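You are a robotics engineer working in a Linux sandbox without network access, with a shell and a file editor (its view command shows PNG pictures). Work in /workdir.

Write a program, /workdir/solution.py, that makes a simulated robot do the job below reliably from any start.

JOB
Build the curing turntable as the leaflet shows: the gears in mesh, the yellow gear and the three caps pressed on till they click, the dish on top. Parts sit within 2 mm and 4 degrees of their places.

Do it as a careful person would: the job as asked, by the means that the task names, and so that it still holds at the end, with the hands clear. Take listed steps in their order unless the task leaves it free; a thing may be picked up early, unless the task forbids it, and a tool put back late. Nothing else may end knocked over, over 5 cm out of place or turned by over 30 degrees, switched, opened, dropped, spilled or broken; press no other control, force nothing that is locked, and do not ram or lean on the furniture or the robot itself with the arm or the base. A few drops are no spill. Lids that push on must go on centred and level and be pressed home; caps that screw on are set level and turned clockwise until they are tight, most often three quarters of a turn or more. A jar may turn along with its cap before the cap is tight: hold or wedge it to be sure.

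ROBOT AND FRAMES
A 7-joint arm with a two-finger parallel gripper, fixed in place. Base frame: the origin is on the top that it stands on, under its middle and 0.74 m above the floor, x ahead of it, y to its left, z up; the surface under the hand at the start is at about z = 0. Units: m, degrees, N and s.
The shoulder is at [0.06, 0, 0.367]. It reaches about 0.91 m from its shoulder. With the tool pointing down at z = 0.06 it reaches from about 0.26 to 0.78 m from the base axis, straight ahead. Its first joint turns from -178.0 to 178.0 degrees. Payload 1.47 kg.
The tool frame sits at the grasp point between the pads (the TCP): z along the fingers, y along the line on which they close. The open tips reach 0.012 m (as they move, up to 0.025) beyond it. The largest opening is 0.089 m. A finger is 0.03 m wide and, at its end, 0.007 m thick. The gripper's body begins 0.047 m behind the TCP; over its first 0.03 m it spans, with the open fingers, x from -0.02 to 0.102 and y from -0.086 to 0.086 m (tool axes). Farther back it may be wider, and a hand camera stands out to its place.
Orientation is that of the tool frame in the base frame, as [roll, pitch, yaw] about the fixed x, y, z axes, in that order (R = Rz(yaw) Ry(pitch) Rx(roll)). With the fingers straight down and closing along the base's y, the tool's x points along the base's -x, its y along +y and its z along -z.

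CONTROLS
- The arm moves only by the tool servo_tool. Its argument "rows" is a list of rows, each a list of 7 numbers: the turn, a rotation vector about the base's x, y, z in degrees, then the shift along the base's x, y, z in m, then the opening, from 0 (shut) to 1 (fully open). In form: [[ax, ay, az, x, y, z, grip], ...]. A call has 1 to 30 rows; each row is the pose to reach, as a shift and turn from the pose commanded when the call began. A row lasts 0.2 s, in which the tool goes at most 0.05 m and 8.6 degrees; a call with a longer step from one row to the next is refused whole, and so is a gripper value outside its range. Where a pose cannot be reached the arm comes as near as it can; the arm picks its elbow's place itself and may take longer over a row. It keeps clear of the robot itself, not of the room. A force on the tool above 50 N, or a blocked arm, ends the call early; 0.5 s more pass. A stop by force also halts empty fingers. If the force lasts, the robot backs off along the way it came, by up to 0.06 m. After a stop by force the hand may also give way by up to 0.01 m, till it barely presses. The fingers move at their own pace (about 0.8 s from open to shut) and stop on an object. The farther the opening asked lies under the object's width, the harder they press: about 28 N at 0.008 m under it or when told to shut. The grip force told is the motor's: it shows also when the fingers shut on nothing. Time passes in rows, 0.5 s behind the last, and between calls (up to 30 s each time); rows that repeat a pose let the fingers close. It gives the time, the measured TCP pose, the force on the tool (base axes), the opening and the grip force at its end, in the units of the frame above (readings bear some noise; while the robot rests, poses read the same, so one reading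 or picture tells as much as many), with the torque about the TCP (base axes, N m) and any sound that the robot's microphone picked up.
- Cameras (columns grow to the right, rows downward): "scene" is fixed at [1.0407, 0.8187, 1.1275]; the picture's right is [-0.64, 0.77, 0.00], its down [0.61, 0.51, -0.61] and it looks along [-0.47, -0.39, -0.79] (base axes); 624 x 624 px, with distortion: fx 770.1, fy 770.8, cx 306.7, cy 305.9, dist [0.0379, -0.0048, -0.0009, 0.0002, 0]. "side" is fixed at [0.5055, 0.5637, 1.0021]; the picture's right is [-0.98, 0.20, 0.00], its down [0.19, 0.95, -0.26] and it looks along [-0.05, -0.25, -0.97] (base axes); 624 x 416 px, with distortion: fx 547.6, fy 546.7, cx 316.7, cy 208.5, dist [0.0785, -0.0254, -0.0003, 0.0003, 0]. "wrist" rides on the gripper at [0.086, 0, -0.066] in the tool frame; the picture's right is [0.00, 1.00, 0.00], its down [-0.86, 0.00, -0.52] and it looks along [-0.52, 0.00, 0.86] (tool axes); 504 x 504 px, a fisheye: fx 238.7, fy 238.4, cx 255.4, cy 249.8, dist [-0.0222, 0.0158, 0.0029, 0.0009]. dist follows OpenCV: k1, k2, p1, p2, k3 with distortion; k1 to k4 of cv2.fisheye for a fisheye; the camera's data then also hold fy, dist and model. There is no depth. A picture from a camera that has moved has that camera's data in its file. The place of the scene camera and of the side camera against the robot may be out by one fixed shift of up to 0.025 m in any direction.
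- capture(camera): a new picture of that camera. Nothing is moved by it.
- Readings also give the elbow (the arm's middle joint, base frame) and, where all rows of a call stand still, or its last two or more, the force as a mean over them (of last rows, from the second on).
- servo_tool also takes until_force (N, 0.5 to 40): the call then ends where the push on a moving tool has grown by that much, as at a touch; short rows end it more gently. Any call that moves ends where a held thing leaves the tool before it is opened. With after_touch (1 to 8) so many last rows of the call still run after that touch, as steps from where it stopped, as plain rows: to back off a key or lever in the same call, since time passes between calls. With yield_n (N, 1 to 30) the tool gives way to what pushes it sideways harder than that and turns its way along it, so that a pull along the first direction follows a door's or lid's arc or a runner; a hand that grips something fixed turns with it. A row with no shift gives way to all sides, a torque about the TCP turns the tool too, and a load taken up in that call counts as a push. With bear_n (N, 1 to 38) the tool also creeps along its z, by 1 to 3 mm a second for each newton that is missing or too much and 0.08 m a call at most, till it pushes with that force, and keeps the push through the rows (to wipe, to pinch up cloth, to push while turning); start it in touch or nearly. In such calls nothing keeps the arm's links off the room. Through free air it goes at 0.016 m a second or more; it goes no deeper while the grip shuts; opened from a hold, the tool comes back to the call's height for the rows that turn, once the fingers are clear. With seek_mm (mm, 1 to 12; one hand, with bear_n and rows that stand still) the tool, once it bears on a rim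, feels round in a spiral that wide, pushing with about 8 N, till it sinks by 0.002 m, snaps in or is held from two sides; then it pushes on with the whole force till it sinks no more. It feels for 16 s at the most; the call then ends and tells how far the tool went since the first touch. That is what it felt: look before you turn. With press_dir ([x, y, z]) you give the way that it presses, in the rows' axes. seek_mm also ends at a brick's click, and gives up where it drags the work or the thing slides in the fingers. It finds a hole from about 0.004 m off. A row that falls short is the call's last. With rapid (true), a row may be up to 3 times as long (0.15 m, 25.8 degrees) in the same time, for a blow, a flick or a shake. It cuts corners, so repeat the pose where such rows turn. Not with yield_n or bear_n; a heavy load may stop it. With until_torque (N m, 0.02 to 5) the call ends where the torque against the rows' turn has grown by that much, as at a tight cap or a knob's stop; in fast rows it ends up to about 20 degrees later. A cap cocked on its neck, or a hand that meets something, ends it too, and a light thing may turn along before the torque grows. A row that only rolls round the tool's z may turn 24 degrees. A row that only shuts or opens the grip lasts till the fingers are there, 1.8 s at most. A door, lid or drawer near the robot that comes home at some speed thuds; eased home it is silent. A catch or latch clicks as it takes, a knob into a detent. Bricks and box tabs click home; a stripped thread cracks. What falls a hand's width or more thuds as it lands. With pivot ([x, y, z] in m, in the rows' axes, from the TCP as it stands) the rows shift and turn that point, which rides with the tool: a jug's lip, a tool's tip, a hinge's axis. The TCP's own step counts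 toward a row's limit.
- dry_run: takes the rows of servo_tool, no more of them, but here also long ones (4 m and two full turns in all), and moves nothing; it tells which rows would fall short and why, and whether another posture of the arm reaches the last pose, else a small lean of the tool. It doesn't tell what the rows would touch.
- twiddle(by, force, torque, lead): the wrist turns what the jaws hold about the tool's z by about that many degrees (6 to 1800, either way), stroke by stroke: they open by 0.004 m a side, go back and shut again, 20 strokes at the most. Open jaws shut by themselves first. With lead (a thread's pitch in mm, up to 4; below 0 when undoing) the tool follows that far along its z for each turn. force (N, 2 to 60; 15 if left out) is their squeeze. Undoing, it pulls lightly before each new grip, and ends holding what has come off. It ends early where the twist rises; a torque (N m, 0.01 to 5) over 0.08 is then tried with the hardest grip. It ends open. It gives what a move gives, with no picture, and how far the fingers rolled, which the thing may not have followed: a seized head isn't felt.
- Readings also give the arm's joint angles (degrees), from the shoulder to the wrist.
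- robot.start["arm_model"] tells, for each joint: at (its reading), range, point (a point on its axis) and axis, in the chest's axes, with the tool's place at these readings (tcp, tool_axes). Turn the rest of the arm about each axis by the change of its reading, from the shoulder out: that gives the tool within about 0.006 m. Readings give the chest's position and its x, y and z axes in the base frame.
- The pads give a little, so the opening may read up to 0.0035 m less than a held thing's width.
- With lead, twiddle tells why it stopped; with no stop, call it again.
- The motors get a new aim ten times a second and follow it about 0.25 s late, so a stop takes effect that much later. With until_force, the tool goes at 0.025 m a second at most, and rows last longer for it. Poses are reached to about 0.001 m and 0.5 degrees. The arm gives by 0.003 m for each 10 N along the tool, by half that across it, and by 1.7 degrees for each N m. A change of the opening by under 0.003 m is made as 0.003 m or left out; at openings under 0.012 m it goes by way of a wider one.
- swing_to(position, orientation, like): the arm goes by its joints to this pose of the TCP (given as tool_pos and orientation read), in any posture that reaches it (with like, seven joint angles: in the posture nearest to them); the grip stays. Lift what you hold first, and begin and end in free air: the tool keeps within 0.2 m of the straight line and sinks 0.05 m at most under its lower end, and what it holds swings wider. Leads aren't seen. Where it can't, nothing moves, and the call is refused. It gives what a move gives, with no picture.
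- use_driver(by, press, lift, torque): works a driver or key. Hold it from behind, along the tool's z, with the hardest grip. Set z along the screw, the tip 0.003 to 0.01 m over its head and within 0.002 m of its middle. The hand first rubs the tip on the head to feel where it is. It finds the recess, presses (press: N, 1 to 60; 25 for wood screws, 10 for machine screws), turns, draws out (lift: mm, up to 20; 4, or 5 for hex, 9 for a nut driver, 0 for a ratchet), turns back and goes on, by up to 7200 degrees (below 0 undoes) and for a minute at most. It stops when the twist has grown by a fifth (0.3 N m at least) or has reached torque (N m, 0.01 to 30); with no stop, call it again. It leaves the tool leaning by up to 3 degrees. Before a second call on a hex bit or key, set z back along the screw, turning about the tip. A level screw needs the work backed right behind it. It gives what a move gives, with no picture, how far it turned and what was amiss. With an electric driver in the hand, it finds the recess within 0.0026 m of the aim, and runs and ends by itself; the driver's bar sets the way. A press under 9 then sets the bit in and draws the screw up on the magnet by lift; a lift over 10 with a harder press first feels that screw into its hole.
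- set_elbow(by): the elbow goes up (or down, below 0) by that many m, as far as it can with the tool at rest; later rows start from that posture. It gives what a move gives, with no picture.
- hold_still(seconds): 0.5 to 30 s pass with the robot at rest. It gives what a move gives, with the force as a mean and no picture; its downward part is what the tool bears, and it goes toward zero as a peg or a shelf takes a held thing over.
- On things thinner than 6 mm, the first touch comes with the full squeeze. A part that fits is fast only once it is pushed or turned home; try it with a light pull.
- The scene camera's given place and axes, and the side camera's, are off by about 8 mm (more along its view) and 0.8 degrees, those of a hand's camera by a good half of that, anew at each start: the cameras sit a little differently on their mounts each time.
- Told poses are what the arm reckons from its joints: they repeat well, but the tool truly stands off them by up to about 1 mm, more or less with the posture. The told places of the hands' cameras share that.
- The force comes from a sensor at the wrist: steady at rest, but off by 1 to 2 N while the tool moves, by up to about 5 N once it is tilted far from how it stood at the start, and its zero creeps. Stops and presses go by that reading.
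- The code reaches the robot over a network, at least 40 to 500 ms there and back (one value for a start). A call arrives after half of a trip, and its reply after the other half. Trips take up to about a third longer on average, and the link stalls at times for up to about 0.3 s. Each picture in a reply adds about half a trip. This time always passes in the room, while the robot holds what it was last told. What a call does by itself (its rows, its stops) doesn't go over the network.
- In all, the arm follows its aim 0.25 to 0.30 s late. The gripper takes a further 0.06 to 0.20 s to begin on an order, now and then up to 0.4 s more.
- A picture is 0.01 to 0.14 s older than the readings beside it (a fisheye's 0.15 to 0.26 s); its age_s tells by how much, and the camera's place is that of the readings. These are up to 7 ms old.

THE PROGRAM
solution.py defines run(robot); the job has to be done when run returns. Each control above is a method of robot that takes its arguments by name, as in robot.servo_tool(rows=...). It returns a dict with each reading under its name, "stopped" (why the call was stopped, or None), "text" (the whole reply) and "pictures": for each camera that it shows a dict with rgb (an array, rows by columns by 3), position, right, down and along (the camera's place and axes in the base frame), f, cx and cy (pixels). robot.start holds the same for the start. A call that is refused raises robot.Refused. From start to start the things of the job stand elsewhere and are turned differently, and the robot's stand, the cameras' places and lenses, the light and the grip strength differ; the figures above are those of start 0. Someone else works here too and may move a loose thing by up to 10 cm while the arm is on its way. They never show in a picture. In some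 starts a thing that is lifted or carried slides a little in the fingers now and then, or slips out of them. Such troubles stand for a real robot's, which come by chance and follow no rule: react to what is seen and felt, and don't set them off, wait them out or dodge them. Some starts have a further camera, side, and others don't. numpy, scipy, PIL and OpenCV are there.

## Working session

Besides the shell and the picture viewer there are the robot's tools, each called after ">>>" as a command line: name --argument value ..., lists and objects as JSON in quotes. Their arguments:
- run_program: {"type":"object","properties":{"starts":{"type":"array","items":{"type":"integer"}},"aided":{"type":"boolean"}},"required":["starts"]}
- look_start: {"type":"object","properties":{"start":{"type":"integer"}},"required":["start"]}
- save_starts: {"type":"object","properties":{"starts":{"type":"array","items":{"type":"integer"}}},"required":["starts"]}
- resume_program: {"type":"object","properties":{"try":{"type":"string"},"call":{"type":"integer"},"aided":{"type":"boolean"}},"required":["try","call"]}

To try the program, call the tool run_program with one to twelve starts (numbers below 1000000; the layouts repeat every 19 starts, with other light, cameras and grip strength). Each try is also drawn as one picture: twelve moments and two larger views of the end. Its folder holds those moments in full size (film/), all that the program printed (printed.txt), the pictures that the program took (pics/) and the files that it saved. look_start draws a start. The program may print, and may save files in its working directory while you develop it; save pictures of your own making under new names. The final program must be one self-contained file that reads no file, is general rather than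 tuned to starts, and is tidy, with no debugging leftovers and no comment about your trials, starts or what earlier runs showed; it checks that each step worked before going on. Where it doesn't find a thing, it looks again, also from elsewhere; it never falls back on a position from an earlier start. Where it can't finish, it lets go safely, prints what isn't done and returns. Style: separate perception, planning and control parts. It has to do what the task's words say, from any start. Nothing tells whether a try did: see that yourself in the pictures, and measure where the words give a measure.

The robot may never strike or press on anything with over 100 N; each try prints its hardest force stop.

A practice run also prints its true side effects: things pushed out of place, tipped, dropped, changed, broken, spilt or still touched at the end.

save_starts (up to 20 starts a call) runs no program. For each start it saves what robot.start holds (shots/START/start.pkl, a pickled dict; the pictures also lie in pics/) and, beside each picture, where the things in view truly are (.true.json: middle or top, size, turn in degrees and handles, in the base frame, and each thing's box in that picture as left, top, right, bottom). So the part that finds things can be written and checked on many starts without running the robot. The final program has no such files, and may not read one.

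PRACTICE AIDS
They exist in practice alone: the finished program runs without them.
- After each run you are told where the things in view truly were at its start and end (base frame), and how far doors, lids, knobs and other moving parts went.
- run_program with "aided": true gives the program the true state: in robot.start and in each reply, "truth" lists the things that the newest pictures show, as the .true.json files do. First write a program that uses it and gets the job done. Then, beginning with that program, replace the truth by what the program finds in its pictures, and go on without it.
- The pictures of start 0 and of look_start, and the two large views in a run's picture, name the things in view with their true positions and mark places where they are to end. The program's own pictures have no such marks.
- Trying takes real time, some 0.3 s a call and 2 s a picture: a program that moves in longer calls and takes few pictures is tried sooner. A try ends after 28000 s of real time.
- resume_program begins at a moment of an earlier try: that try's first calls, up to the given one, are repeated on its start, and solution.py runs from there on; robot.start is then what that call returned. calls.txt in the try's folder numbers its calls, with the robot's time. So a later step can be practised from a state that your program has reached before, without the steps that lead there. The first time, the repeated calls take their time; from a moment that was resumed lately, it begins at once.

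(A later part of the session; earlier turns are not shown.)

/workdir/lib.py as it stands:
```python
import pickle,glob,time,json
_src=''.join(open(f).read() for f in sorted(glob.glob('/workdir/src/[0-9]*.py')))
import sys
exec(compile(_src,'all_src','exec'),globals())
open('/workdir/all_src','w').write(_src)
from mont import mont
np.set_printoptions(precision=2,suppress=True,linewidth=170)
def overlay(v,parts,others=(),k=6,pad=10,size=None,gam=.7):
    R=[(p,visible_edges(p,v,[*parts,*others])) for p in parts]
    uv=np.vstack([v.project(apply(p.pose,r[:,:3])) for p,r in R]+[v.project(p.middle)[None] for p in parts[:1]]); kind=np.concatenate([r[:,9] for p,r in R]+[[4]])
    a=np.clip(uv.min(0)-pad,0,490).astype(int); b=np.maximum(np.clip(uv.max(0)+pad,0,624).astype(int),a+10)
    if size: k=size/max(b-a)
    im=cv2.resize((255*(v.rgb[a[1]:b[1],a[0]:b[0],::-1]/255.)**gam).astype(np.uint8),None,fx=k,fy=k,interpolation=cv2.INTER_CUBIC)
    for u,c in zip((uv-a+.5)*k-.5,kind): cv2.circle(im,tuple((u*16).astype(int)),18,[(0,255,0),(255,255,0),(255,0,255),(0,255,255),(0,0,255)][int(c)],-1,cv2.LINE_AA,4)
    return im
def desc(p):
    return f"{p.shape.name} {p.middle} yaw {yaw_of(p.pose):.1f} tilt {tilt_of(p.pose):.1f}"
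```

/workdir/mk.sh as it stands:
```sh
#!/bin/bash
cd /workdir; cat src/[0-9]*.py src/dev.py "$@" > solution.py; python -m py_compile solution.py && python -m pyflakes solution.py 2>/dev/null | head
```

```bash
cd /workdir; cat src/32_handling.py src/40_control.py
```

```text
# =============================================================================
# Planning: taking, carrying and placing parts
# =============================================================================

APPROACH = 25.0


@cache
def holds(shape):
    """The ways to hold a shape, with their costs."""
    if shape in (RING, DISH):
        inside = np.sqrt(shape.inner ** 2 - 15.0 ** 2)
        width = shape.radius - inside
        girths = [(side * (inside + width / 2), shape.pinch + 4, width, 4.0, 0.0) for side in (1, -1)]
        leans, shifts, depths = range(-50, 51, 10), (0,), (0.0, -3.0, -6.0)
    elif shape is CAP:
        girths = [(0.0, 5.5, 14.0, 3.0, 0.0)]
        leans, shifts, depths = range(-180, 180, 5), (0, -4, 4, -8, 8, -11, 11), (0.0, 1.5, -1.0)
    else:
        girths = [(0.0, 14.5, 16.0, 3.5, 0.0), (0.0, 5.0, 34.0, 4.0, 3.0)]
        leans, shifts, depths = range(-180, 180, 10), (0, -4, 4, -8, 8, -11, 11), (0.0, 1.5, -1.0)
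    found = []
    for (aside, height, width, depth, extra), lean, shift, deeper in product(girths, leans, shifts, depths):
        pose = frame((shift, aside, tip_reach(width) - depth - deeper), (0, lean, 0)) @ FLIP @ frame(-height * UP)
        ready = not (lean or extra or deeper) and abs(shift) <= 8
        if shape is CAP or clearance(inv(pose), width + 3, skin(shape)) > 0.3:
            cost = extra + 0.1 * abs(shift) + 0.3 * abs(deeper)
            found += [(cost + 0.3 * (12 - play), Hold(shape, pose, width, width + play, ready)) for play in (12, 5)]
    return found


def releases(hold):
    """Tool poses, with their costs, at which the part can be let go over level ground at the origin; the cheapest first.

    It should tip into a more upright stance: it is dear to only move it as it lay.
    """
    limit = max(angle for angle in hold.shape.tipping if angle < hold.lay - 15 or angle == hold.shape.tipping[0])
    level = np.degrees(np.arctan2(-hold.pose[0, 2], -hold.pose[2, 2]))
    points, corners = apply(hold.pose, skin(hold.shape)), hand_corners(hold.opening)
    found = []
    for lean in np.arange(-64, 65, 4) + wrap(level, 4):
        tilt = abs(wrap(lean - level))
        tool = frame(turn=(0, lean, 0)) @ FLIP
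        lowest = (points @ tool[2, :3]).min()
        drop = max(0.0, lowest + 1.5 - (corners @ tool[2, :3]).min())
        if drop < 16:
            middle = apply(tool @ hold.pose, hold.shape.height / 2 * UP)
            tool[:3, 3] = -middle[0], -middle[1], 0.3 + drop - lowest
            outcome = 1.5 * (tilt / limit) ** 2 if tilt < limit else 12
            found.append(((lean / 40) ** 2 + (lean / 48) ** 4 + outcome + drop / (15 if hold.lay > 115 else 4), tool))
    return sorted(found, key=lambda pair: pair[0])


def grasps(part, ground, ready):
    """Tool poses and holds, with their costs, that take the part from above and keep off the ground."""
    tilt, downhill = tilt_of(part.pose), bearing(part.pose[2, :3])
    spun = cache(lambda turn: part.pose @ spin(turn))
    for cost, hold in holds(part.shape):
        lean = tilt_of(FLIP @ hold.pose)
        if hold.ready != ready or abs(lean - tilt) > 62 or (part.shape in (RING, DISH) and lean > tilt + 5):
            continue
        if isinstance(part.shape, Gear) and ready:
            turns = np.arange(15, 360, 30)          # the hub has a flat between each two teeth
        elif lean < 1 or not 8 < tilt < 172:
            turns = np.arange(0, 360, 15)
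        else:
            turns = downhill + np.array([0, -10, 10, 180, 170, 190])
        tools = np.array([spun(turn) for turn in turns]) @ inv(hold.pose)
        lowest = (tools[:, 2, :3] @ hand_corners(hold.opening).T).min(1) + tools[:, 2, 3]
        tools = tools[(lowest > ground + 1) & (tools[:, 2, 2] < -0.5) & (ready | (np.abs(tools[:, 2, 1]) < 0.3))]
        hold = replace(hold, lay=tilt)
        if len(tools) and not ready:
            cost += min((own for own, _ in releases(hold)), default=np.inf)
        yield from ((cost + 4 * (1 + tool[2, 2]), (tool, hold)) for tool in tools)


def plan_grasp(bench, part):
    """The best way to take a loose part, in a ready hold if there is room for one: (tool pose, hold), or None."""
    surroundings = Surroundings(bench, part)

    def rate(option):
        tool, hold = option
        cost = surroundings.cost(tool, hold.opening)
        return cost if np.isinf(cost) else max(cost, surroundings.cost(tool @ frame(-APPROACH * UP), hold.opening))

    for ready in (True, False):
        best = cheapest(grasps(part, bench.ground(part.points).min(), ready), rate)
        if best:
            return best[0], replace(best[1], pose=inv(best[0]) @ part.pose)
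    return None


def board_spots(bench, inset, spacing):
    across = [np.linspace(inset - half, half - inset, int(2 * (half - inset) / spacing) + 1) for half in BOARD.half]
    return apply(bench.board.pose, [(x, y, BOARD_TOP) for x, y in product(*across)])


def plan_set_down(bench, hold, start):
    """Where to leave the held part on the board, as near upright as can be: a tool pose, or None."""
    surroundings = Surroundings(bench)
    spots = []
    for spot in board_spots(bench, max(hold.shape.radius + 8, 45), 20):
        free = np.linalg.norm(surroundings.points[:, :2] - spot[:2], axis=1).min() - hold.shape.radius
        if free > 8 and all(level_gap(spot, part.middle) > part.shape.radius for part in bench.parts):
            awkward = level_gap(spot, within_reach(spot, 330, 600))
            spots.append((40 / min(free, 70) + level_gap(spot, start[:3, 3]) / 300 + awkward / 40, spot))
    roll = roll_of(start)
    options = [(own + cost + abs(turn - roll) / 300, (spot, turn, tool))
               for (own, spot), (cost, tool), turn in product(spots, releases(hold), range(-140, 141, 20))
               if abs(turn * tool[0, 2]) < 14]

    def placed(spot, turn, tool):
        return frame(spot, (azimuth(spot) + turn) * UP) @ tool

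    best = cheapest(options, lambda option: surroundings.cost(placed(*option), hold.opening))
    return best and placed(*best)


def mesh_yaw(bench, slot):
    """The turn at which the slot's part meshes with those built in; None where any turn will do."""
    def direction(axle):
        return bearing(BASE.axles[axle]) + yaw_of(bench.base.pose)

    if slot.shape is IDLER:
        return 2 * direction(slot.axle) - yaw_of(bench.built[STEPS[0]].pose) + 180 / IDLER.teeth
    if slot.shape is RING:
        turns = [RING.teeth * direction(other.axle) + 180 + IDLER.teeth * (yaw_of(part.pose) - direction(other.axle))
                 for other, part in bench.built.items() if other.shape is IDLER]
        return float(bearing(along(np.array(turns)).sum(0))) / RING.teeth
    return None


def plan_fitting(bench, hold, slot, start):
    """The tool pose at which the held part sits in its slot, or None."""
    place, yaw = slot.pose(bench.base)[:3, 3], mesh_yaw(bench, slot)
    if yaw is None:
        yaws = np.arange(0, 360, 10) + yaw_of(start @ hold.pose)
    else:
        yaws = np.arange(0, 360, 360 / slot.shape.teeth) + yaw
    tools = [frame(place, yaw * UP) @ inv(hold.pose) for yaw in yaws]
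    surroundings = Surroundings(bench)
    tips = tools[0][2, 3] - tip_reach(hold.width)
    turn_cost = 1 / 40 if level_gap(start[:3, 3], tools[0][:3, 3]) < 2 * np.hypot(*hold.pose[:2, 3]) + 10 else 1 / 400
    return cheapest([(turn_cost * abs(roll_of(tool) - roll_of(start)), tool) for tool in tools],
                    lambda tool: surroundings.cost(tool, hold.opening, tips))


def plan_pressing(bench, slot):
    """The tool pose at which the shut finger tips lie on the slot's seated part."""
    top = apply(slot.pose(bench.base), slot.shape.height * UP)
    surroundings = Surroundings(bench)
    tools = [tool_pose(top + tip_reach(0) * UP, heading) for heading in range(0, 360, 15)]
    return cheapest([(0, tool) for tool in tools], lambda tool: surroundings.cost(tool, 0, top[2] + 4))


class Relief:
    """A map of how high the things on the bench stand, each made wider by a margin."""
    CELL, REACH, MARGIN = 4.0, 1100.0, 12.0

    def __init__(self, bench):
        steps = np.arange(-self.REACH, self.REACH, self.CELL)
        grid = np.stack([*np.meshgrid(steps, steps, indexing="ij"), np.zeros((len(steps),) * 2)], -1)
        heights = np.where(over_stand(grid), STAND[1, 2], bench.ground(grid))
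        for part in bench.parts:
            np.maximum.at(heights, self.cells(part.points), part.points[:, 2])
        size = 2 * round(self.MARGIN / self.CELL) + 1
        self.heights = cv2.dilate(heights, cv2.getStructuringElement(cv2.MORPH_ELLIPSE, (size, size)))

    def cells(self, points):
        return tuple(np.moveaxis(np.round((points[..., :2] + self.REACH) / self.CELL).astype(int), -1, 0))

    def depth(self, points):
        """How far the deepest of the points lies under the map."""
        return (self.heights[self.cells(points)] - points[..., 2]).max(-1)


def level_route(start, via, goal, turning):
    """Poses from start to goal by way of a place, upright in between.

    turning lists the rolls that the hand has at that place: 0 for the start's, 1 for the goal's.
    """
    first, last = upright(start, start[2, 3]), upright(goal, goal[2, 3])
    rolls = [roll_of(first), roll_of(last)]
    keys = np.array([[*first[:3, 3], rolls[0]], *([*via[:2], first[2, 3], rolls[index]] for index in turning),
                     [*last[:3, 3], rolls[1]]])
    poses = [start, *line(start, first, 12, 5.5)]
    for a, b in zip(keys, keys[1:]):
        for key in np.linspace(a, b, int(max(level_gap(a, b) / 12, abs(b[3] - a[3]) / 5)) + 2)[1:]:
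            poses.append(tool_pose(within_reach(key[:3], 215, 660), azimuth(key[:3]) + key[3]))
    return np.array(poses + line(last, goal, 12, 5.5))


def plan_carry(bench, hold, start, goal):
    """Tool poses that take the held part to above the goal.

    It goes low over the board and round the other parts, so that it stays within reach should it slip.
    """
    relief, surroundings = Relief(bench), Surroundings(bench)
    held = apply(hold.pose, skin(hold.shape))
    body = np.vstack([hand_points(hold.width, 16), held[::len(held) // 250]])
    middle = apply(hold.pose, hold.shape.height / 2 * UP)
    margin = 10 + hold.shape.radius / 4

    def carried(poses, points):
        return np.einsum("nij,mj->nmi", poses[:, :3, :3], points) + poses[:, None, :3, 3]

    def flown(poses):
        poses[:, 2, 3] += relief.depth(carried(poses, body)) + margin
        overhang = surroundings.overhang(carried(poses, hand_corners(hold.width)[:16]))
        unknown = overhang > max(overhang[0], overhang[-1]) + 15
        heights = np.where(unknown, np.maximum(poses[:, 2, 3], TRAVEL_HEIGHT), poses[:, 2, 3])
        poses[:, 2, 3] = ndimage.maximum_filter1d(heights, 3)
        return poses

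    def risk(poses):
        places = carried(poses, middle[None])[:, 0]
        above = sum(np.linalg.norm(places[:, :2] - part.middle[:2], axis=1) < part.shape.radius + hold.shape.radius + 10
                    for part in bench.loose)
        return np.sum(0.3 + places[:, 2] / 60 + above + np.maximum(bench.off_board(places) + 40, 0) / 40)

    vias = [(start[:3, 3] + goal[:3, 3]) / 2, *board_spots(bench, 45, 55)]
    detours = [level_gap(via, start[:3, 3]) + level_gap(via, goal[:3, 3]) for via in vias]
    routes = [flown(level_route(start, via, goal, turning)) for via, detour in zip(vias, detours)
              if detour < detours[0] + 160 for turning in ((0,), (1,), (0, 1))]
    path = [start]
    for pose in min(routes, key=risk):
        if np.abs(pose - path[-1]).max() > 1e-3:
            path += line(path[-1], pose, 16, 5.9)
    return path[1:]


# =============================================================================
# Control
# =============================================================================

STIFFNESS = 2.4


class Arm:
    """Moves the hand and keeps track of the pose that it was last told to take."""

    ROWS = 30

    def __init__(self, robot):
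        self.robot = robot
        self.reply = robot.start
        self.bias, self.biases = np.zeros(3), []
        self.clicks = 0
        self.free_height = TRAVEL_HEIGHT
        self.opening = self.width
        self.learn_bias(self.reply["pictures"].get("wrist"))
        self.aim = self.pose

    @property
    def told(self):
        pose = frame(np.array(self.reply["tool_pos"]) * 1000)
        pose[:3, :3] = Rotation.from_euler("xyz", self.reply["orientation"], degrees=True).as_matrix()
        return pose

    @property
    def pose(self):
        return frame(self.bias) @ self.told

    @property
    def width(self):
        return self.reply["width"] * 1000

    @property
    def force(self):
        return np.array(self.reply.get("mean force", self.reply["contact_force"]))

    def learn_bias(self, picture):
        """The camera's told place is steadier than the tool's: align the two."""
        if picture is not None:
            tool = told_camera(picture) @ inv(NOMINAL_MOUNT)
            self.biases.append(tool[:3, 3] - self.told[:3, 3])
            self.bias = np.median(self.biases, axis=0)

    def picture(self):
        picture = self.robot.capture(camera="wrist")["pictures"]["wrist"]
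        self.learn_bias(picture)
        return picture

    def note(self, reply):
        self.reply = reply
        self.clicks += any(word in str(reply.get("heard", "")) for word in ("snap", "click"))

    def follow(self, poses, opening=None, **options):
        """One row for each pose.  Tells whether the last of them was reached."""
        if opening is not None:
            self.opening = opening
        grip = float(np.clip(self.opening / FULL_OPENING, 0, 1))
        for first in range(0, len(poses), self.ROWS):
            batch = poses[first:first + self.ROWS]
            rows = [[*map(float, turn_between(self.aim, pose)),
                     *map(float, (pose[:3, 3] - self.aim[:3, 3]) / 1000), grip] for pose in batch]
            self.note(self.robot.servo_tool(rows=rows, **options))
            if "on the row's line" in str(self.reply["stopped"]):
                path = line(self.aim, batch[-1], 0.05, 0.1)
                self.aim = min(path, key=lambda pose: np.linalg.norm(pose[:3, 3] - self.pose[:3, 3]))
                return False
            if self.reply["stopped"] or "out of reach" in self.reply["text"]:
                self.aim = self.pose
                if "left the tool" in str(self.reply["stopped"]):
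                    raise Failure("it slipped out of the fingers")
                return False
            self.aim = batch[-1]
        return True

    def move(self, goal, opening=None, step=30.0, rest=1, **options):
        return self.follow(line(self.aim, goal, step) + [goal] * rest, opening, **options)

    def run(self, poses, opening=None):
        """A path through free air."""
        if not self.follow(poses, opening):
            raise Failure("the arm was stopped on its way")

    def go(self, goal, opening=None, step=30.0, rest=1):
        self.run(line(self.aim, goal, step) + [goal] * rest, opening)

    def grip(self, opening):
        self.follow([self.aim] * 3, opening)

    def swing(self, goal):
        """Go by the joints to the goal, ending with the elbow up."""
        told = frame(-self.bias) @ goal
        try:
            self.note(self.robot.swing_to(
                position=[float(v) for v in told[:3, 3] / 1000],
                orientation=[float(v) for v in Rotation.from_matrix(told[:3, :3]).as_euler("xyz", degrees=True)],
                like=[float(v) for v in posture(goal)[0]]))
        except self.robot.Refused:
            self.go(goal, rest=0)
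            return
        self.aim = self.pose if self.reply["stopped"] else goal
        if self.reply["stopped"]:
            raise Failure("the arm was stopped on its way")

    def rise(self, height):
        """Go up to at least this height and set the hand upright."""
        height = max(height, self.aim[2, 3])
        if self.aim[2, 2] > -0.95:
            over = frame(upright(self.aim, height)[:3, 3] - self.aim[:3, 3]) @ self.aim
            self.run(line(self.aim, lifted(self.aim, 30)) + line(lifted(self.aim, 30), over)
                     + line(over, upright(over, height)))
        elif height > self.aim[2, 3] + 1:
            self.go(lifted(self.aim, height - self.aim[2, 3]), rest=0)

    def travel(self, goal, opening=None):
        """Up to the free height, over to the goal and down to it."""
        height = max(self.free_height, goal[2, 3])
        self.rise(height)
        over = lifted(goal, height - goal[2, 3])
        if goal[2, 2] > -0.95:
            self.swing(upright(goal, height))
            self.go(over, rest=0)
        else:
            self.swing(over)
        self.go(goal, opening)

    def lower(self, goal, push):
        """Go down to a little under the goal until the push is felt or a click is heard, then take the push off.

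        The hand gives way sideways, as the base would slide otherwise.  Tells how far above the goal it stopped.
        """
        self.move(self.aim)
        zero, clicks, floor = self.force, self.clicks, goal[2, 3] - 3
        touching = False
        for _ in range(30):
            load, height = self.force - zero, self.pose[2, 3]
            if load[2] >= push or self.clicks > clicks or height < floor + 0.7:
                break
            give = np.clip(0.13 * load[:2], -0.8, 0.8) * (np.hypot(*load[:2]) > 1)
            if load[2] < 1 and height > goal[2, 3] + 3 and not touching:
                touching = not self.move(frame((*give, floor - self.aim[2, 3])) @ self.aim, step=1.3, rest=0, until_force=4)
                self.move(self.aim)
                continue
            touching = False
            if not self.move(frame((*give, -np.clip((push - load[2]) / STIFFNESS, 0.8, 2.5))) @ self.aim, rest=2):
                break
        load, height = self.force - zero, self.pose[2, 3]
        for _ in range(3):
            if np.linalg.norm(load) < 2:
                break
            self.move(frame((*(0.13 * load[:2] * (load[2] < 2)), max(load[2] - 0.5, 0) / STIFFNESS)) @ self.aim, rest=2)
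            load = self.force - zero
        return height - goal[2, 3]
```

```bash
cd /workdir; cat src/50_job.py src/dev.py
```

```text
class Builder:
    """Carries out the leaflet's steps, checks each of them and starts one anew if it did not work."""

    TROUBLES, REPEATS = 30, 6
    HIGH = 190.0
    PRESS = 44.0
    SHIFTS = ((0, 0), (0, 0), (1.3, 0), (-1.3, 0), (0, 1.3), (0, -1.3))
    TWISTS = (0, 1 / 6, -1 / 6, 1 / 3, -1 / 3, 1 / 2)

    def __init__(self, robot):
        self.arm, self.mount, self.bench = Arm(robot), Mount(), Bench()
        self.scene_camera = told_camera(robot.start["pictures"]["scene"])
        self.hold = None
        self.clicked = set()
        self.put_off = []
        self.tries = Counter()

    @property
    def pending(self):
        return [slot for slot in STEPS if slot not in self.bench.built or (slot.clicks and slot not in self.clicked)]

    def build(self):
        self.find_base()
        troubles = []
        while True:
            try:
                if troubles:
                    self.recover()
                else:
                    self.survey()
                while self.pending:
                    self.install(self.pending[0])
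                return
            except Failure as trouble:
                troubles.append(f"{(self.pending or STEPS[-1:])[0].shape.name}: {trouble}")
                print(troubles[-1])
                if len(troubles) == self.TROUBLES or troubles[-self.REPEATS:] == self.REPEATS * troubles[-1:]:
                    raise

    # ---- Looking ----

    def look(self, pose=None):
        if pose is not None:
            self.arm.travel(pose)
        return View(self.arm.picture(), self.mount, self.arm.width)

    def find_base(self):
        """Find the board from high up, then the base on it, and calibrate the camera on the base."""
        eye, sight = self.scene_camera[:3, 3], self.scene_camera[:3, 2]
        centre = within_reach(eye - sight * eye[2] / sight[2], 340, 560)
        for turns in ((-12, 12), (-25, 0, 25), (-45, -20, 20, 45)):
            places = [SHOULDER + apply(spin(turn), centre - SHOULDER) for turn in turns]
            views = [self.look(viewpoint(place, LOOKOUT_HEIGHT)) for place in places]
            if self.bench.find_board(views, centre):
                for rough in self.bench.spot_base(views)[:2]:
                    if self.bench.calibrate([self.look(pose) for pose in base_viewpoints(rough.middle)], rough.middle):
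                        return
        raise Failure("the base was not found")

    def locate_base(self):
        """Look at the base anew from three sides, and from higher up if it is not seen there.  Gives the close views."""
        bench = self.bench
        for _ in range(2):
            views = [self.look(pose) for pose in close_viewpoints(bench.base.middle, self.HIGH, (-90, 0, 90))]
            if bench.track_base(views) or not bench.refind_base([self.look(pose) for pose in board_viewpoints(bench.board)]):
                break
        return views

    def survey(self, views=()):
        """Find all loose parts, from more places if some are missing."""
        bench, views = self.bench, list(views)
        for aside in (0, 90, -90):
            views += [self.look(pose) for pose in board_viewpoints(bench.board, aside)]
            bench.track_board(views)
            if bench.find_loose(views):
                break
        else:
            bench.ruled_out.clear()
        self.arm.free_height = max(TRAVEL_HEIGHT, bench.top + 50)

    def inspect(self, part):
        """Find a loose part's exact pose, from more sides if it is not seen clearly."""
        bench, height, views = self.bench, self.arm.free_height, []
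        for turns in ((-55, 55), (110, 0, -110)):
            views += [self.look(pose) for pose in close_viewpoints(part.middle, height, turns)]
            support = bench.examine(views, part)
            if support > 0.9:
                break
        if support < 0.65:
            bench.ruled_out.append(part)
            raise Failure("it is not where it was seen")
        if part.shape is CAP and not bench.orient(views, part):
            bench.orient([self.look(end_viewpoint(part, height))], part)

    def measure_hold(self):
        """See how the part sits in the fingers.  Gives the view, and the held part as a part of the scene."""
        self.check_grip()
        view = self.look()
        support, part = find_in_hand(view, self.hold, self.bench.parts)
        if support < 0.6 * part.shape.clear:
            raise Failure("it is not seen well in the fingers")
        self.hold.pose = inv(view.tool) @ part.pose
        return view, part

    # ---- Taking and leaving parts ----

    def check_grip(self):
        if self.arm.width < self.hold.width / 2:
            raise Failure("it slipped out of the fingers")

    def fetch(self, shape):
        """Get a part into a hold from which it can be built in, setting it down in between if need be."""
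        bench = self.bench
        for part in bench.strays():
            self.take(part)
            if part.shape is shape and self.hold.ready and not bench.strays():
                return
            self.set_down()
        parts = [part for part in bench.loose if part.shape is shape]
        if not parts:
            raise Failure("it was not found")
        part = min(parts, key=lambda part: (sum(level_gap(part.middle, place) < 10 for place in self.put_off),
                                            level_gap(part.middle, bench.base.middle)))
        for _ in range(5):
            self.take(part)
            if self.hold.ready:
                return
            part = self.set_down()
        raise Failure("it could not be set upright")

    def take(self, part):
        arm, bench = self.arm, self.bench
        self.inspect(part)
        self.put_off.append(part.middle)
        plan = plan_grasp(bench, part)
        if plan is None:
            raise Failure("there is no room to take it")
        tool, hold = plan
        arm.travel(tool @ frame(-APPROACH * UP), hold.opening)
        flat = tilt_of(part.pose) < 0.1
        if fit([self.look()], {part: [1.5, 1.5, 0, 0, 0, 2] if flat else [0.7, 0.7, 0.7, 1, 1, 2]},
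               bench.parts) < 0.4 * part.shape.clear:
            raise Failure("it has been moved")
        if not arm.move(part.pose @ inv(hold.pose), step=3, until_force=6):
            arm.move(tool @ frame(-APPROACH * UP))
            raise Failure("the fingers met something beside it")
        arm.grip(0)
        if abs(arm.width - hold.width + 0.7) > (3.5 if hold.width > 30 else 2.5):
            arm.grip(hold.opening)
            raise Failure("the fingers missed it")
        self.hold = hold
        bench.loose.remove(part)
        bench.handled.add(part.shape)
        view = self.look()
        fit([view], {part: [1.5, 1.5, 0.1, 0.3, 0.3, 3] if flat else [1, 1, 0.7, 1.5, 1.5, 3]}, bench.parts)
        hold.pose = inv(view.tool) @ part.pose

    def carry(self, goal):
        """Take the held part to above the goal."""
        path = plan_carry(self.bench, self.hold, self.arm.aim, goal)
        self.arm.run(path + (path or [self.arm.aim])[-1:])

    def set_down(self):
        """Leave the held part on a free spot of the board.  Gives it as a loose part."""
        arm, hold = self.arm, self.hold
        goal = plan_set_down(self.bench, hold, arm.aim)
        if goal is None:
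            raise Failure("there is no room to set it down")
        self.carry(goal)
        arm.lower(goal, 1.5)
        part = Part(hold.shape, frame((*(arm.pose @ hold.pose @ frame(hold.shape.height / 2 * UP))[:2, 3], BOARD_TOP)))
        self.bench.loose.append(part)
        self.release()
        return part

    def release(self):
        self.arm.grip(self.hold.opening)
        self.hold = None
        self.arm.go(self.arm.aim @ frame(-APPROACH * UP), step=8, rest=0)

    # ---- Building in ----

    def install(self, slot):
        if slot not in self.bench.built:
            self.fetch(slot.shape)
            self.insert(slot)
            self.verify(slot)
        if slot.clicks and slot not in self.clicked:
            self.press(slot)

    def hover(self, slot):
        """Bring the held part over its slot and look at both.  Gives the tool pose at which it would be seated."""
        def planned():
            goal = plan_fitting(self.bench, self.hold, slot, self.arm.aim)
            if goal is None or tilt_of(FLIP @ goal) > 9:
                raise Failure("it can't be fitted as it is held")
            return goal

        for _ in range(4):
            self.carry(planned())
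            view, part = self.measure_hold()
            track = self.bench.track_ring if slot.shape is DISH else self.bench.track_base
            if not track([view], [part]):
                self.locate_base()
                continue
            goal = planned()
            if level_gap(goal[:3, 3], view.tool[:3, 3]) < 8 and np.linalg.norm(turn_between(goal, view.tool)) < 16:
                return goal
        raise Failure("the base is not seen under the hand")

    def insert(self, slot):
        """Lower the held part into its slot.

        Where it stops on the teeth of others, try again a little turned; where it stops higher, a little aside.
        """
        arm, bench, shape = self.arm, self.bench, slot.shape
        shifts, twists = list(self.SHIFTS), list(self.TWISTS)
        while shifts and twists:
            goal = self.hover(slot) @ frame((*shifts[0], 0))
            goal = goal @ self.hold.pose @ spin(360 * twists[0] / max(shape.teeth, 1)) @ inv(self.hold.pose)
            arm.go(lifted(goal, arm.aim[2, 3] - goal[2, 3]), rest=0)
            clicks = arm.clicks
            gap = arm.lower(goal, 6 if slot.clicks else 4)
            if slot.clicks and arm.clicks > clicks:
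                self.clicked.add(slot)
            else:
                self.check_grip()
            if gap < slot.leeway or slot in self.clicked:
                pose = frame(slot.pose(bench.base)[:3, 3], yaw_of(arm.pose @ self.hold.pose) * UP)
                bench.built[slot] = Part(shape, pose, bench.base)
                self.release()
                return
            (twists if shape in (IDLER, RING) and gap < shape.face + 3 else shifts).pop(0)
        raise Failure("it stops short of its seat")

    def verify(self, slot):
        """Look at the part just let go: first from where the hand is, and from all sides if that leaves a doubt."""
        bench = self.bench
        tolerance = min(1.4 + 0.3 * self.tries[slot], 2.5)
        self.tries[slot] += 1
        self.arm.free_height = max(TRAVEL_HEIGHT, bench.top + 50)
        self.arm.go(lifted(self.arm.aim, max(0.0, bench.top + 45 - self.arm.aim[2, 3])), 60)
        if slot.shape is not DISH:
            views = [self.look()]
            if bench.track_base(views) and (slot in self.clicked or bench.seated(views, slot, tolerance)):
                return
        views = self.locate_base()
        if slot not in self.clicked and not bench.seated(views, slot, tolerance):
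            del bench.built[slot]
            raise Failure("it does not sit in its place")

    def press(self, slot):
        """Press the part home with the shut finger tips."""
        arm, goal = self.arm, plan_pressing(self.bench, slot)
        if goal is None:
            raise Failure("there is no room to press it")
        arm.travel(lifted(goal, 10), 0)
        arm.grip(0)
        clicks = arm.clicks
        gap = arm.lower(goal, self.PRESS)
        if arm.clicks > clicks or abs(gap) < 0.6:
            self.clicked.add(slot)
        arm.go(lifted(goal, 15), step=5, rest=0)
        if slot not in self.clicked:
            raise Failure("it did not click")

    # ---- After trouble ----

    def free_hand(self):
        """Set down what the hand still holds, and raise it."""
        arm = self.arm
        arm.move(arm.aim)
        if self.hold is not None and arm.width > self.hold.width / 2:
            self.set_down()
        self.hold = None
        arm.free_height = self.HIGH
        arm.rise(self.HIGH)
        arm.grip(60)

    def recover(self):
        """Free the hand and see anew where everything is."""
        self.free_hand()
        bench, views = self.bench, self.locate_base()
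        self.survey(views)
        unseated = [slot for slot, part in bench.built.items()
                    if not (slot in self.clicked or bench.covered(part) or bench.seated(views, slot))]
        for slot in unseated:
            del bench.built[slot]
        if unseated:
            self.survey(views)


def run(robot):
    builder = Builder(robot)
    try:
        builder.build()
        print("The turntable is built.")
    except (Failure, robot.Refused) as trouble:
        print(f"Stopped ({trouble}).  Not done: {', '.join(slot.shape.name for slot in builder.pending)}.")
    with suppress(Failure, robot.Refused):
        builder.free_hand()


# ---- development only ----
import pickle as _pickle, time as _time, traceback as _tb
np.set_printoptions(precision=2, suppress=True, linewidth=200)
_STD = ('clock','tool_pos','orientation','contact_force','wrist_torque','width','gripper_force','joint angles','elbow','chest position','chest axes',"joints allow a turn about the tool's z of",'mean force','stops so far','hardest press of base, trunk or arm so far','truth')
_OUT = open('trace.txt', 'w'); LOG = []; _DEPTH = [0]; _B = []
def T(*a): print('  ' * _DEPTH[0] + ' '.join(str(x) for x in a), file=_OUT, flush=True)
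def D(x):
    if isinstance(x, Part):
        s = f"{x.shape.name}{np.round(x.middle,1)} y{yaw_of(x.pose):.1f} t{tilt_of(x.pose):.1f}"
        return s + (f" local{np.round(x.local[:3,3],2)}" if x.carrier else '')
    if isinstance(x, Hold): return f"hold{np.round(x.pose[:3,3],2)} ax{np.round(x.pose[:3,2],3)} {'' if x.ready else 'NOT READY'}"
    if isinstance(x, Slot): return f"{x.shape.name}@{x.axle}"
    if isinstance(x, View): return f"v{x.index}"
    if isinstance(x, np.ndarray) and x.shape == (4, 4): return f"{np.round(x[:3,3],1)} h{heading_of(x):.0f} l{180-tilt_of(x):.0f}"
    if isinstance(x, (list, tuple)): return '(' + ', '.join(D(y) for y in x) + ')'
    if isinstance(x, dict): return '{' + ', '.join(D(k) + ':' + D(v) for k, v in x.items()) + '}'
    if isinstance(x, float): return f"{x:.2f}"
    if isinstance(x, np.ndarray): return str(np.round(x, 1))
    return getattr(x, 'name', None) or ('' if isinstance(x, (Bench, Builder, Arm)) else str(x))
def _wrap(owner, name, enter=True, quiet=False):
    f = owner[name] if isinstance(owner, dict) else getattr(owner, name)
    def g(*a, **k):
        if enter: T('>', name, *[D(x) for x in a])
        _DEPTH[0] += 1; old = _Q[0]; _Q[0] = old or quiet
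        try: r = f(*a, **k)
        except BaseException as e: T('!', name, repr(e)); raise
        finally: _DEPTH[0] -= 1; _Q[0] = old
        if r is not None and not _Q[0]: T('<', name, *([] if name != 'fit' else [D(a[0]), D(list(a[1])[0])]), *([D(a[1]), D(a[0].base)] if name in ('track_base', 'track_ring') else []), D(r))
        return r
    if isinstance(owner, dict): owner[name] = g
    else: setattr(owner, name, g)
_Q = [False]
for _n in dir(Builder):
    if not _n.startswith('_') and _n not in ('look', 'build', 'check_grip') and callable(getattr(Builder, _n)): _wrap(Builder, _n)
for _n in ('calibrate', 'refind_base', 'candidates', 'spot_base', 'find_board'): _wrap(Bench, _n, False, True)
_wrap(Bench, 'track_base', False); _wrap(Bench, 'examine', False); _wrap(Bench, 'seated', False); _wrap(Bench, 'track_ring', False); _wrap(Bench, 'orient', False); _wrap(globals(), 'find_in_hand', False); _wrap(Arm, 'lower', False)
for _n in ('fit', 'plan_grasp', 'plan_set_down', 'plan_fitting', 'plan_pressing'): _wrap(globals(), _n, False)
_wrap(globals(), 'best_fit', False, True)
_note, _pic, _vinit, _binit = Arm.note, Arm.picture, View.__init__, Builder.__init__
_N = [0]; _LAT = [0]
def _note2(arm, r):
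    _note(arm, r); _N[0] += 1
    extra = [x[:110] for x in r['text'].split('\n') if x.split(':')[0] not in _STD and not x.startswith((' ', '{', '['))]
    e = np.array(r['elbow']) * 1000 - SHOULDER; lat = float(e @ along(azimuth(arm.pose[:3, 3]) + 90))
    if abs(lat) > 45: extra.append(f'ELBOW {lat:.0f} {r["joint angles"]}')
    _LAT[0] = max(_LAT[0], abs(lat))
    if any('leant' in x for x in extra): print(extra)
    if extra or arm.pose[2, 3] < 140:
        T(f"#{_N[0]} {r['clock']}", np.round(arm.pose[:3, 3], 1), 'F', np.round(arm.force, 1), 'T', r['wrist_torque'], f"w{arm.width:.1f}", *extra)
def _pic2(arm):
    p = _pic(arm); _N[0] += 1
    b = _B[-1]
    LOG.append(dict(pic=p, width=arm.width, call=_N[0], mount=b.mount.pose.copy(), hold=b.hold and (b.hold.shape.name, b.hold.pose.copy()),
                    parts=[(q.shape.name, q.pose.copy()) for q in b.bench.parts if q], built=[STEPS.index(k) for k in b.bench.built], board=b.bench.board and b.bench.board.pose.copy(), truth=arm.reply.get('truth')))
    return p
def _vinit2(v, *a, **k): _vinit(v, *a, **k); v.index = len(LOG) - 1
def _binit2(b, r):
    _B.append(b); _binit(b, r); sw = r.swing_to
    def sw2(**k):
        try: return sw(**k)
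        except r.Refused as e: T('REFUSED', e, k); print('swing refused', np.round(k['like'])); raise
    try: r.swing_to = sw2
    except Exception: pass
Arm.note, Arm.picture, View.__init__, Builder.__init__ = _note2, _pic2, _vinit2, _binit2
_run = run
def run(robot):
    t0 = _time.process_time()
    try: _run(robot)
    except Exception: _tb.print_exc(limit=-2)
    finally:
        _pickle.dump(LOG, open('log.pkl', 'wb')); print('pictures', len(LOG), 'calls', _N[0], 'cpu', round(_time.process_time() - t0), 'elbow', round(_LAT[0]))
```

```bash
cd /workdir; ./mk.sh; cp -r src src_v3; ls runs | tail -20; nproc; cat tr.py rp.py t8.py
```

```text
011_start1
011_start10
011_start11
011_start18
011_start3
011_start4
011_start9
012_start11
013_start0
013_start3
013_start4
013_start9
014_start10
014_start11
014_start18
014_start2
014_start5
014_start6
014_start7
014_start8
2
import sys,re,glob
s=open(glob.glob('/workdir/runs/'+sys.argv[1]+'*')[0]+'/trace.txt').read()
s=s.replace("the force on the tool changed by as much as was asked; the commanded pose now lies on the row'",'TOUCH')
s=re.sub(r'TOUCH[^\n]*','TOUCH',s); s=re.sub(r'(?<=\S) +',' ',s); s=re.sub(r'\[ ','[',s); s=re.sub(r'(?m)^ +',lambda m:' '*(len(m.group())//2),s)
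s=s.replace('drive gear','drive').replace('< fit ','').replace(' t0.0','')
if len(sys.argv)>2 and sys.argv[2]!='-': s='\n'.join(l for l in s.split('\n') if not re.search(sys.argv[2],l))
print(s)
from lib import *
SH={s.name:s for s in (BASE,RING,DISH,CAP,DRIVE,IDLER)}
def load(run):
    return pickle.load(open(glob.glob(f'/workdir/runs/{run}*')[0]+'/log.pkl','rb'))
def view(L,i,last=True):
    m=Mount(); m.pose=L[-1 if last else i]['mount']; return View(L[i]['pic'],m,L[i]['width'])
def parts(L,i):
    P=[Part(SH[n],p) for n,p in L[i]['parts']]
    return P,(Part(SH[L[i]['hold'][0]],view(L,i).tool@L[i]['hold'][1]) if L[i]['hold'] else None)
def trueparts(L,i):
    return [(t['name'],np.array(t['centre'])*1000,t['yaw'],t['tilt']) for t in L[i]['truth'] or []]
if __name__=='__main__':
    L=load(sys.argv[1]); o=[]
    for a in sys.argv[2:]:
        i=int(a.rstrip('f')); v=view(L,i); P,h=parts(L,i)
        if a.endswith('f'): o.append(np.ascontiguousarray(v.rgb[...,::-1]).astype(np.uint8)); continue
        near=[h] if h else [min(P,key=lambda p:np.linalg.norm(p.middle[:2]-v.tool[:2,3]))]
        o.append(overlay(v,near,P,size=500,pad=25))
    mont(o,'m1.png',min(len(o),3),(504,504))
from rp import *
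def bench(L,i,nb=0):
    P,h=parts(L,i); B=Bench(); B.base=P[0]; B.board=Part(BOARD,L[i]['board'])
    ids=L[i].get('built',list(range(nb)))
    for k,p in zip(ids,P[1:]): B.built[STEPS[k]]=Part(p.shape,p.pose,B.base)
    B.loose=P[1+len(ids):]; return B,h
class tm:
    def __init__(s,n): s.n=n
    def __enter__(s): s.t=time.time()
    def __exit__(s,*a): print(f'   [{s.n} {time.time()-s.t:.1f}s]')
if __name__=='__main__':
  for r in sys.argv[1:]:
    L=load(r); B,_=bench(L,11); V=[view(L,i) for i in range(7,11)]
    with tm('find_loose'): print(B.find_loose(V))
    for p in B.loose: print(desc(p))
    for p in list(B.loose):
        t0=time.time(); g=plan_grasp(B,p); t1=time.time()
        if not g: print(desc(p),'NONE'); continue
        tool,hold=g; B.loose.remove(p)
        slot=[s for s in STEPS if s.shape is p.shape][0]
        goal=frame(slot.pose(B.base)[:3,3],yaw_of(p.pose)*UP)@inv(hold.pose)
        if slot.shape in (DRIVE,CAP,DISH): goal=plan_fitting(B,hold,slot,tool)
        t2=time.time()
        if not hold.ready: goal=plan_set_down(B,hold,tool)
        t3=time.time()
        path=plan_carry(B,hold,tool,goal); t4=time.time()
        print(p.shape.name,tool[:3,3],round(roll_of(tool)),round(180-tilt_of(tool)),hold.ready,hold.pose[:3,3],'->',goal[:3,3],round(roll_of(goal)),len(path),'z',np.array([q[2,3] for q in path]).round()[::4],np.diff([t0,t1,t2,t3,t4]))
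        B.loose.append(p)
```

>>> run_program --starts '[14,15,16,17,1,12,13]' --aided true

```text
start 14: the program ran to its end; ended at 650 s after 401 calls; force stops 0; side effects: none; picture: runs/015_start14/film.png
truly, at the start (base frame, m): turntable base middle [0.228, -0.425, 0.047], turned 16.0 degrees; orange idler gear middle [0.385, -0.294, 0.017], turned 66.0 degrees; orange idler gear middle [0.374, -0.132, 0.017], turned -18.0 degrees; orange idler gear middle [0.314, -0.139, 0.017], turned -21.0 degrees; blue ring gear middle [0.23, -0.585, 0.025], turned 90.0 degrees; white drip dish middle [0.23, -0.235, 0.02], turned 90.0 degrees; yellow drive gear middle [0.375, -0.421, 0.017], turned 138.0 degrees; white axle cap middle [0.355, -0.57, 0.014], turned 90.0 degrees; white axle cap middle [0.392, -0.362, 0.014], turned 105.0 degrees; white axle cap middle [0.424, -0.654, 0.006], turned 2.0 degrees; turntable leaflet middle [0.022, -0.522, 0.133], turned 90.0 degrees; turntable kit board middle [0.27, -0.41, 0.004], turned 90.0 degrees
truly, at the end (base frame, m): turntable base middle [0.228, -0.426, 0.047], turned 16.0 degrees; orange idler gear middle [0.22, -0.397, 0.07], turned 74.0 degrees; orange idler gear middle [0.257, -0.433, 0.07], turned 46.0 degrees; orange idler gear middle [0.208, -0.447, 0.07], turned -42.0 degrees; blue ring gear middle [0.229, -0.426, 0.077], turned 61.0 degrees; white drip dish middle [0.229, -0.426, 0.099], turned 70.0 degrees; yellow drive gear middle [0.228, -0.426, 0.07], turned 120.0 degrees; white axle cap middle [0.207, -0.447, 0.084], turned 100.0 degrees; white axle cap middle [0.22, -0.397, 0.084], turned 85.0 degrees; white axle cap middle [0.257, -0.433, 0.084], turned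 -29.0 degrees; turntable kit board middle [0.27, -0.41, 0.004], turned 90.0 degrees; turntable leaflet middle [0.022, -0.522, 0.133], turned 90.0 degrees
The turntable is built.
pictures 74 calls 401 cpu 63 elbow 21

start 15: the program ran to its end; ended at 707 s after 435 calls; force stops 0; side effects: none; picture: runs/015_start15/film.png
truly, at the start (base frame, m): turntable base middle [0.228, -0.367, 0.047], turned 10.0 degrees; orange idler gear middle [0.373, -0.295, 0.017], turned 85.0 degrees; orange idler gear middle [0.379, -0.231, 0.017], turned 95.0 degrees; orange idler gear middle [0.395, -0.118, 0.014], turned -71.0 degrees; blue ring gear middle [0.217, -0.567, 0.025], turned 85.0 degrees; white drip dish middle [0.249, -0.219, 0.02], turned 85.0 degrees; yellow drive gear middle [0.351, -0.438, 0.017], turned -148.0 degrees; white axle cap middle [0.398, -0.387, 0.014], turned 9.0 degrees; white axle cap middle [0.339, -0.61, 0.014], turned 85.0 degrees; white axle cap middle [0.253, -0.772, 0.006], turned 32.0 degrees
truly, at the end (base frame, m): turntable base middle [0.228, -0.368, 0.047], turned 10.0 degrees; orange idler gear middle [0.223, -0.339, 0.07], turned 103.0 degrees; orange idler gear middle [0.205, -0.387, 0.07], turned 73.0 degrees; orange idler gear middle [0.256, -0.378, 0.07], turned 14.0 degrees; blue ring gear middle [0.228, -0.368, 0.077], turned 116.0 degrees; white drip dish middle [0.228, -0.368, 0.099], turned 65.0 degrees; yellow drive gear middle [0.228, -0.368, 0.07], turned -127.0 degrees; white axle cap middle [0.223, -0.338, 0.084], turned -1.0 degrees; white axle cap middle [0.205, -0.387, 0.084], turned 85.0 degrees; white axle cap middle [0.256, -0.378, 0.084], turned 44.0 degrees; turntable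 kit board middle [0.273, -0.397, 0.004], turned 85.0 degrees; turntable leaflet middle [-0.006, -0.561, 0.133], turned 89.0 degrees
ring: it has been moved
The turntable is built.
pictures 85 calls 435 cpu 72 elbow 50

start 16: the program ran to its end; ended at 40 s after 30 calls; force stops 0; side effects: none; picture: runs/015_start16/film.png
truly, at the start (base frame, m): turntable base middle [0.287, -0.3, 0.047], turned 179.0 degrees; orange idler gear middle [0.358, -0.207, 0.017], turned 91.0 degrees; orange idler gear middle [0.302, -0.015, 0.009], turned 121.0 degrees; orange idler gear middle [0.421, -0.022, 0.009], turned -149.0 degrees; blue ring gear middle [0.231, -0.494, 0.025], turned 91.0 degrees; white drip dish middle [0.227, -0.144, 0.02], turned 91.0 degrees; yellow drive gear middle [0.415, -0.379, 0.014], turned 158.0 degrees; white axle cap middle [0.356, -0.477, 0.014], turned 91.0 degrees; white axle cap middle [0.356, -0.523, 0.014], turned 91.0 degrees; white axle cap middle [0.323, -0.653, 0.006], turned 123.0 degrees; turntable leaflet middle [0.016, -0.486, 0.133], turned 90.0 degrees; turntable kit board middle [0.269, -0.318, 0.004], turned 91.0 degrees
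truly, at the end (base frame, m): turntable base middle [0.287, -0.3, 0.047], turned 179.0 degrees; orange idler gear middle [0.358, -0.207, 0.017], turned 91.0 degrees; orange idler gear middle [0.302, -0.015, 0.009], turned 121.0 degrees; orange idler gear middle [0.421, -0.022, 0.009], turned -149.0 degrees; blue ring gear middle [0.231, -0.494, 0.025], turned 91.0 degrees; white drip dish middle [0.227, -0.144, 0.02], turned 91.0 degrees; yellow drive gear middle [0.415, -0.379, 0.014], turned 158.0 degrees; white axle cap middle [0.356, -0.477, 0.014], turned 91.0 degrees; white axle cap middle [0.356, -0.523, 0.014], turned 91.0 degrees; white axle cap middle [0.323, -0.653, 0.006], turned 123.0 degrees
Stopped (the base was not found).  Not done: drive gear, idler, idler, idler, cap, cap, cap, ring, dish.
pictures 9 calls 30 cpu 8 elbow 6

start 17: the program ran to its end; ended at 655 s after 397 calls; force stops 0; side effects: none; picture: runs/015_start17/film.png
truly, at the start (base frame, m): turntable base middle [0.318, -0.307, 0.047], turned 72.0 degrees; orange idler gear middle [0.36, -0.2, 0.017], turned 90.0 degrees; orange idler gear middle [0.275, -0.032, 0.017], turned -94.0 degrees; orange idler gear middle [0.397, 0.011, 0.009], turned -116.0 degrees; blue ring gear middle [0.23, -0.485, 0.025], turned 90.0 degrees; white drip dish middle [0.23, -0.135, 0.02], turned 90.0 degrees; yellow drive gear middle [0.355, -0.42, 0.017], turned 90.0 degrees; white axle cap middle [0.355, -0.47, 0.014], turned 90.0 degrees; white axle cap middle [0.355, -0.516, 0.014], turned 90.0 degrees; white axle cap middle [0.342, -0.653, 0.006], turned 141.0 degrees
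truly, at the end (base frame, m): turntable base middle [0.318, -0.307, 0.047], turned 72.0 degrees; orange idler gear middle [0.29, -0.298, 0.07], turned 10.0 degrees; orange idler gear middle [0.325, -0.337, 0.07], turned -80.0 degrees; orange idler gear middle [0.341, -0.287, 0.07], turned -170.0 degrees; blue ring gear middle [0.319, -0.307, 0.077], turned 96.0 degrees; white drip dish middle [0.319, -0.307, 0.099], turned 89.0 degrees; yellow drive gear middle [0.318, -0.307, 0.07], turned 90.0 degrees; white axle cap middle [0.29, -0.298, 0.084], turned 100.0 degrees; white axle cap middle [0.325, -0.337, 0.084], turned 100.0 degrees; white axle cap middle [0.341, -0.287, 0.084], turned 132.0 degrees; turntable kit board middle [0.27, -0.31, 0.004], turned 90.0 degrees; turntable leaflet middle [0.004, -0.493, 0.133], turned 95.0 degrees
ring: it has been moved
The turntable is built.
pictures 81 calls 397 cpu 76 elbow 217

start 1: the program ran to its end; ended at 648 s after 423 calls; force stops 0; side effects: none; picture: runs/015_start1/film.png
truly, at the start (base frame, m): turntable base middle [0.24, -0.4, 0.047], turned 88.0 degrees; orange idler gear middle [0.39, -0.331, 0.017], turned 64.0 degrees; orange idler gear middle [0.36, -0.26, 0.017], turned 119.0 degrees; orange idler gear middle [0.401, -0.204, 0.017], turned -15.0 degrees; blue ring gear middle [0.212, -0.574, 0.025], turned 88.0 degrees; white drip dish middle [0.227, -0.225, 0.02], turned 88.0 degrees; yellow drive gear middle [0.336, -0.466, 0.017], turned -87.0 degrees; white axle cap middle [0.387, -0.464, 0.014], turned -19.0 degrees; white axle cap middle [0.336, -0.61, 0.014], turned 88.0 degrees; white axle cap middle [0.334, -0.656, 0.014], turned 88.0 degrees; turntable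 kit board middle [0.26, -0.401, 0.004], turned 88.0 degrees
truly, at the end (base frame, m): turntable base middle [0.24, -0.401, 0.047], turned 88.0 degrees; orange idler gear middle [0.21, -0.399, 0.07], turned 146.0 degrees; orange idler gear middle [0.254, -0.427, 0.07], turned 117.0 degrees; orange idler gear middle [0.256, -0.375, 0.07], turned -33.0 degrees; blue ring gear middle [0.241, -0.4, 0.077], turned 132.0 degrees; white drip dish middle [0.241, -0.4, 0.099], turned 68.0 degrees; yellow drive gear middle [0.24, -0.401, 0.07], turned -107.0 degrees; white axle cap middle [0.21, -0.399, 0.084], turned -30.0 degrees; white axle cap middle [0.254, -0.427, 0.084], turned 95.0 degrees; white axle cap middle [0.256, -0.375, 0.084], turned 78.0 degrees; turntable kit board middle [0.26, -0.401, 0.004], turned 88.0 degrees; turntable leaflet middle [-0.01, -0.58, 0.133], turned 90.0 degrees
idler: it slipped out of the fingers
cap: it has been moved
The turntable is built.
pictures 88 calls 423 cpu 81 elbow 41

start 12: the program ran to its end; ended at 618 s after 352 calls; force stops 0; side effects: none; picture: runs/015_start12/film.png
truly, at the start (base frame, m): turntable base middle [0.25, -0.31, 0.047], turned 90.0 degrees; orange idler gear middle [0.393, -0.225, 0.017], turned -41.0 degrees; orange idler gear middle [0.319, 0.002, 0.009], turned -50.0 degrees; orange idler gear middle [0.355, -0.134, 0.017], turned 151.0 degrees; blue ring gear middle [0.23, -0.485, 0.025], turned 90.0 degrees; white drip dish middle [0.23, -0.135, 0.02], turned 90.0 degrees; yellow drive gear middle [0.345, -0.371, 0.017], turned -98.0 degrees; white axle cap middle [0.381, -0.282, 0.014], turned -78.0 degrees; white axle cap middle [0.355, -0.516, 0.014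], turned 90.0 degrees; white axle cap middle [0.355, -0.562, 0.014], turned 90.0 degrees; turntable leaflet middle [0.011, -0.427, 0.133], turned 90.0 degrees; turntable kit board middle [0.27, -0.31, 0.004], turned 90.0 degrees; sanding block middle [0.19, -0.85, 0.125], turned 90.0 degrees
truly, at the end (base frame, m): turntable base middle [0.25, -0.311, 0.047], turned 90.0 degrees; orange idler gear middle [0.22, -0.311, 0.07], turned 33.0 degrees; orange idler gear middle [0.265, -0.285, 0.07], turned -147.0 degrees; orange idler gear middle [0.265, -0.337, 0.07], turned -177.0 degrees; blue ring gear middle [0.251, -0.31, 0.077], turned 136.0 degrees; white drip dish middle [0.251, -0.31, 0.099], turned 70.0 degrees; yellow drive gear middle [0.25, -0.311, 0.07], turned -108.0 degrees; white axle cap middle [0.22, -0.311, 0.084], turned -99.0 degrees; white axle cap middle [0.265, -0.336, 0.084], turned 90.0 degrees; white axle cap middle [0.265, -0.285, 0.084], turned 160.0 degrees; turntable kit board middle [0.27, -0.31, 0.004], turned 90.0 degrees; turntable leaflet middle [0.011, -0.427, 0.133], turned 90.0 degrees
The turntable is built.
pictures 67 calls 352 cpu 68 elbow 27

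start 13: the program ran to its end; ended at 623 s after 409 calls; force stops 0; side effects: none; picture: runs/015_start13/film.png
truly, at the start (base frame, m): turntable base middle [0.296, -0.322, 0.047], turned 88.0 degrees; orange idler gear middle [0.368, -0.222, 0.017], turned -59.0 degrees; orange idler gear middle [0.385, 0.03, 0.009], turned -148.0 degrees; orange idler gear middle [0.386, -0.161, 0.017], turned -146.0 degrees; blue ring gear middle [0.23, -0.485, 0.025], turned 90.0 degrees; white drip dish middle [0.23, -0.135, 0.02], turned 90.0 degrees; yellow drive gear middle [0.394, -0.352, 0.017], turned -90.0 degrees; white axle cap middle [0.355, -0.47, 0.014], turned 90.0 degrees; white axle cap middle [0.404, -0.308, 0.014], turned 46.0 degrees; white axle cap middle [0.355, -0.562, 0.014], turned 90.0 degrees; turntable kit board middle [0.27, -0.31, 0.004], turned 90.0 degrees
truly, at the end (base frame, m): turntable base middle [0.296, -0.323, 0.047], turned 88.0 degrees; orange idler gear middle [0.266, -0.322, 0.07], turned -146.0 degrees; orange idler gear middle [0.312, -0.297, 0.07], turned 152.0 degrees; orange idler gear middle [0.311, -0.349, 0.07], turned -117.0 degrees; blue ring gear middle [0.297, -0.323, 0.077], turned 135.0 degrees; white drip dish middle [0.297, -0.323, 0.099], turned 67.0 degrees; yellow drive gear middle [0.296, -0.323, 0.07], turned -20.0 degrees; white axle cap middle [0.31, -0.349, 0.084], turned 89.0 degrees; white axle cap middle [0.266, -0.321, 0.084], turned 24.0 degrees; white axle cap middle [0.312, -0.297, 0.084], turned 160.0 degrees; turntable kit board middle [0.27, -0.31, 0.004], turned 90.0 degrees; turntable leaflet middle [0.007, -0.416, 0.133], turned 86.0 degrees
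dish: it slipped out of the fingers
The turntable is built.
pictures 81 calls 409 cpu 77 elbow 47
```

```bash
cd /workdir; cat runs/015_start16/trace.txt | cut -c1-250; grep -n "ELBOW\|REFUSED\|leant" runs/015_start17/trace.txt | cut -c1-220 | head -20; python rp.py 015_start16 0f 1f 2f 3f 4f 5f
```

```text
> find_base 
  < find_board False
  < find_board False
  < find_board False
  ! find_base Failure('the base was not found')
> free_hand 
2:  #1 0.9 [468.7 -35.1 370.4] F [-0.1  0.   0. ] T [0.0, -0.01, -0.01] w89.0 ELBOW -217 [84.8, -51.8, -64.1, 119.7, -45.0, 89.4, -146.4]
```

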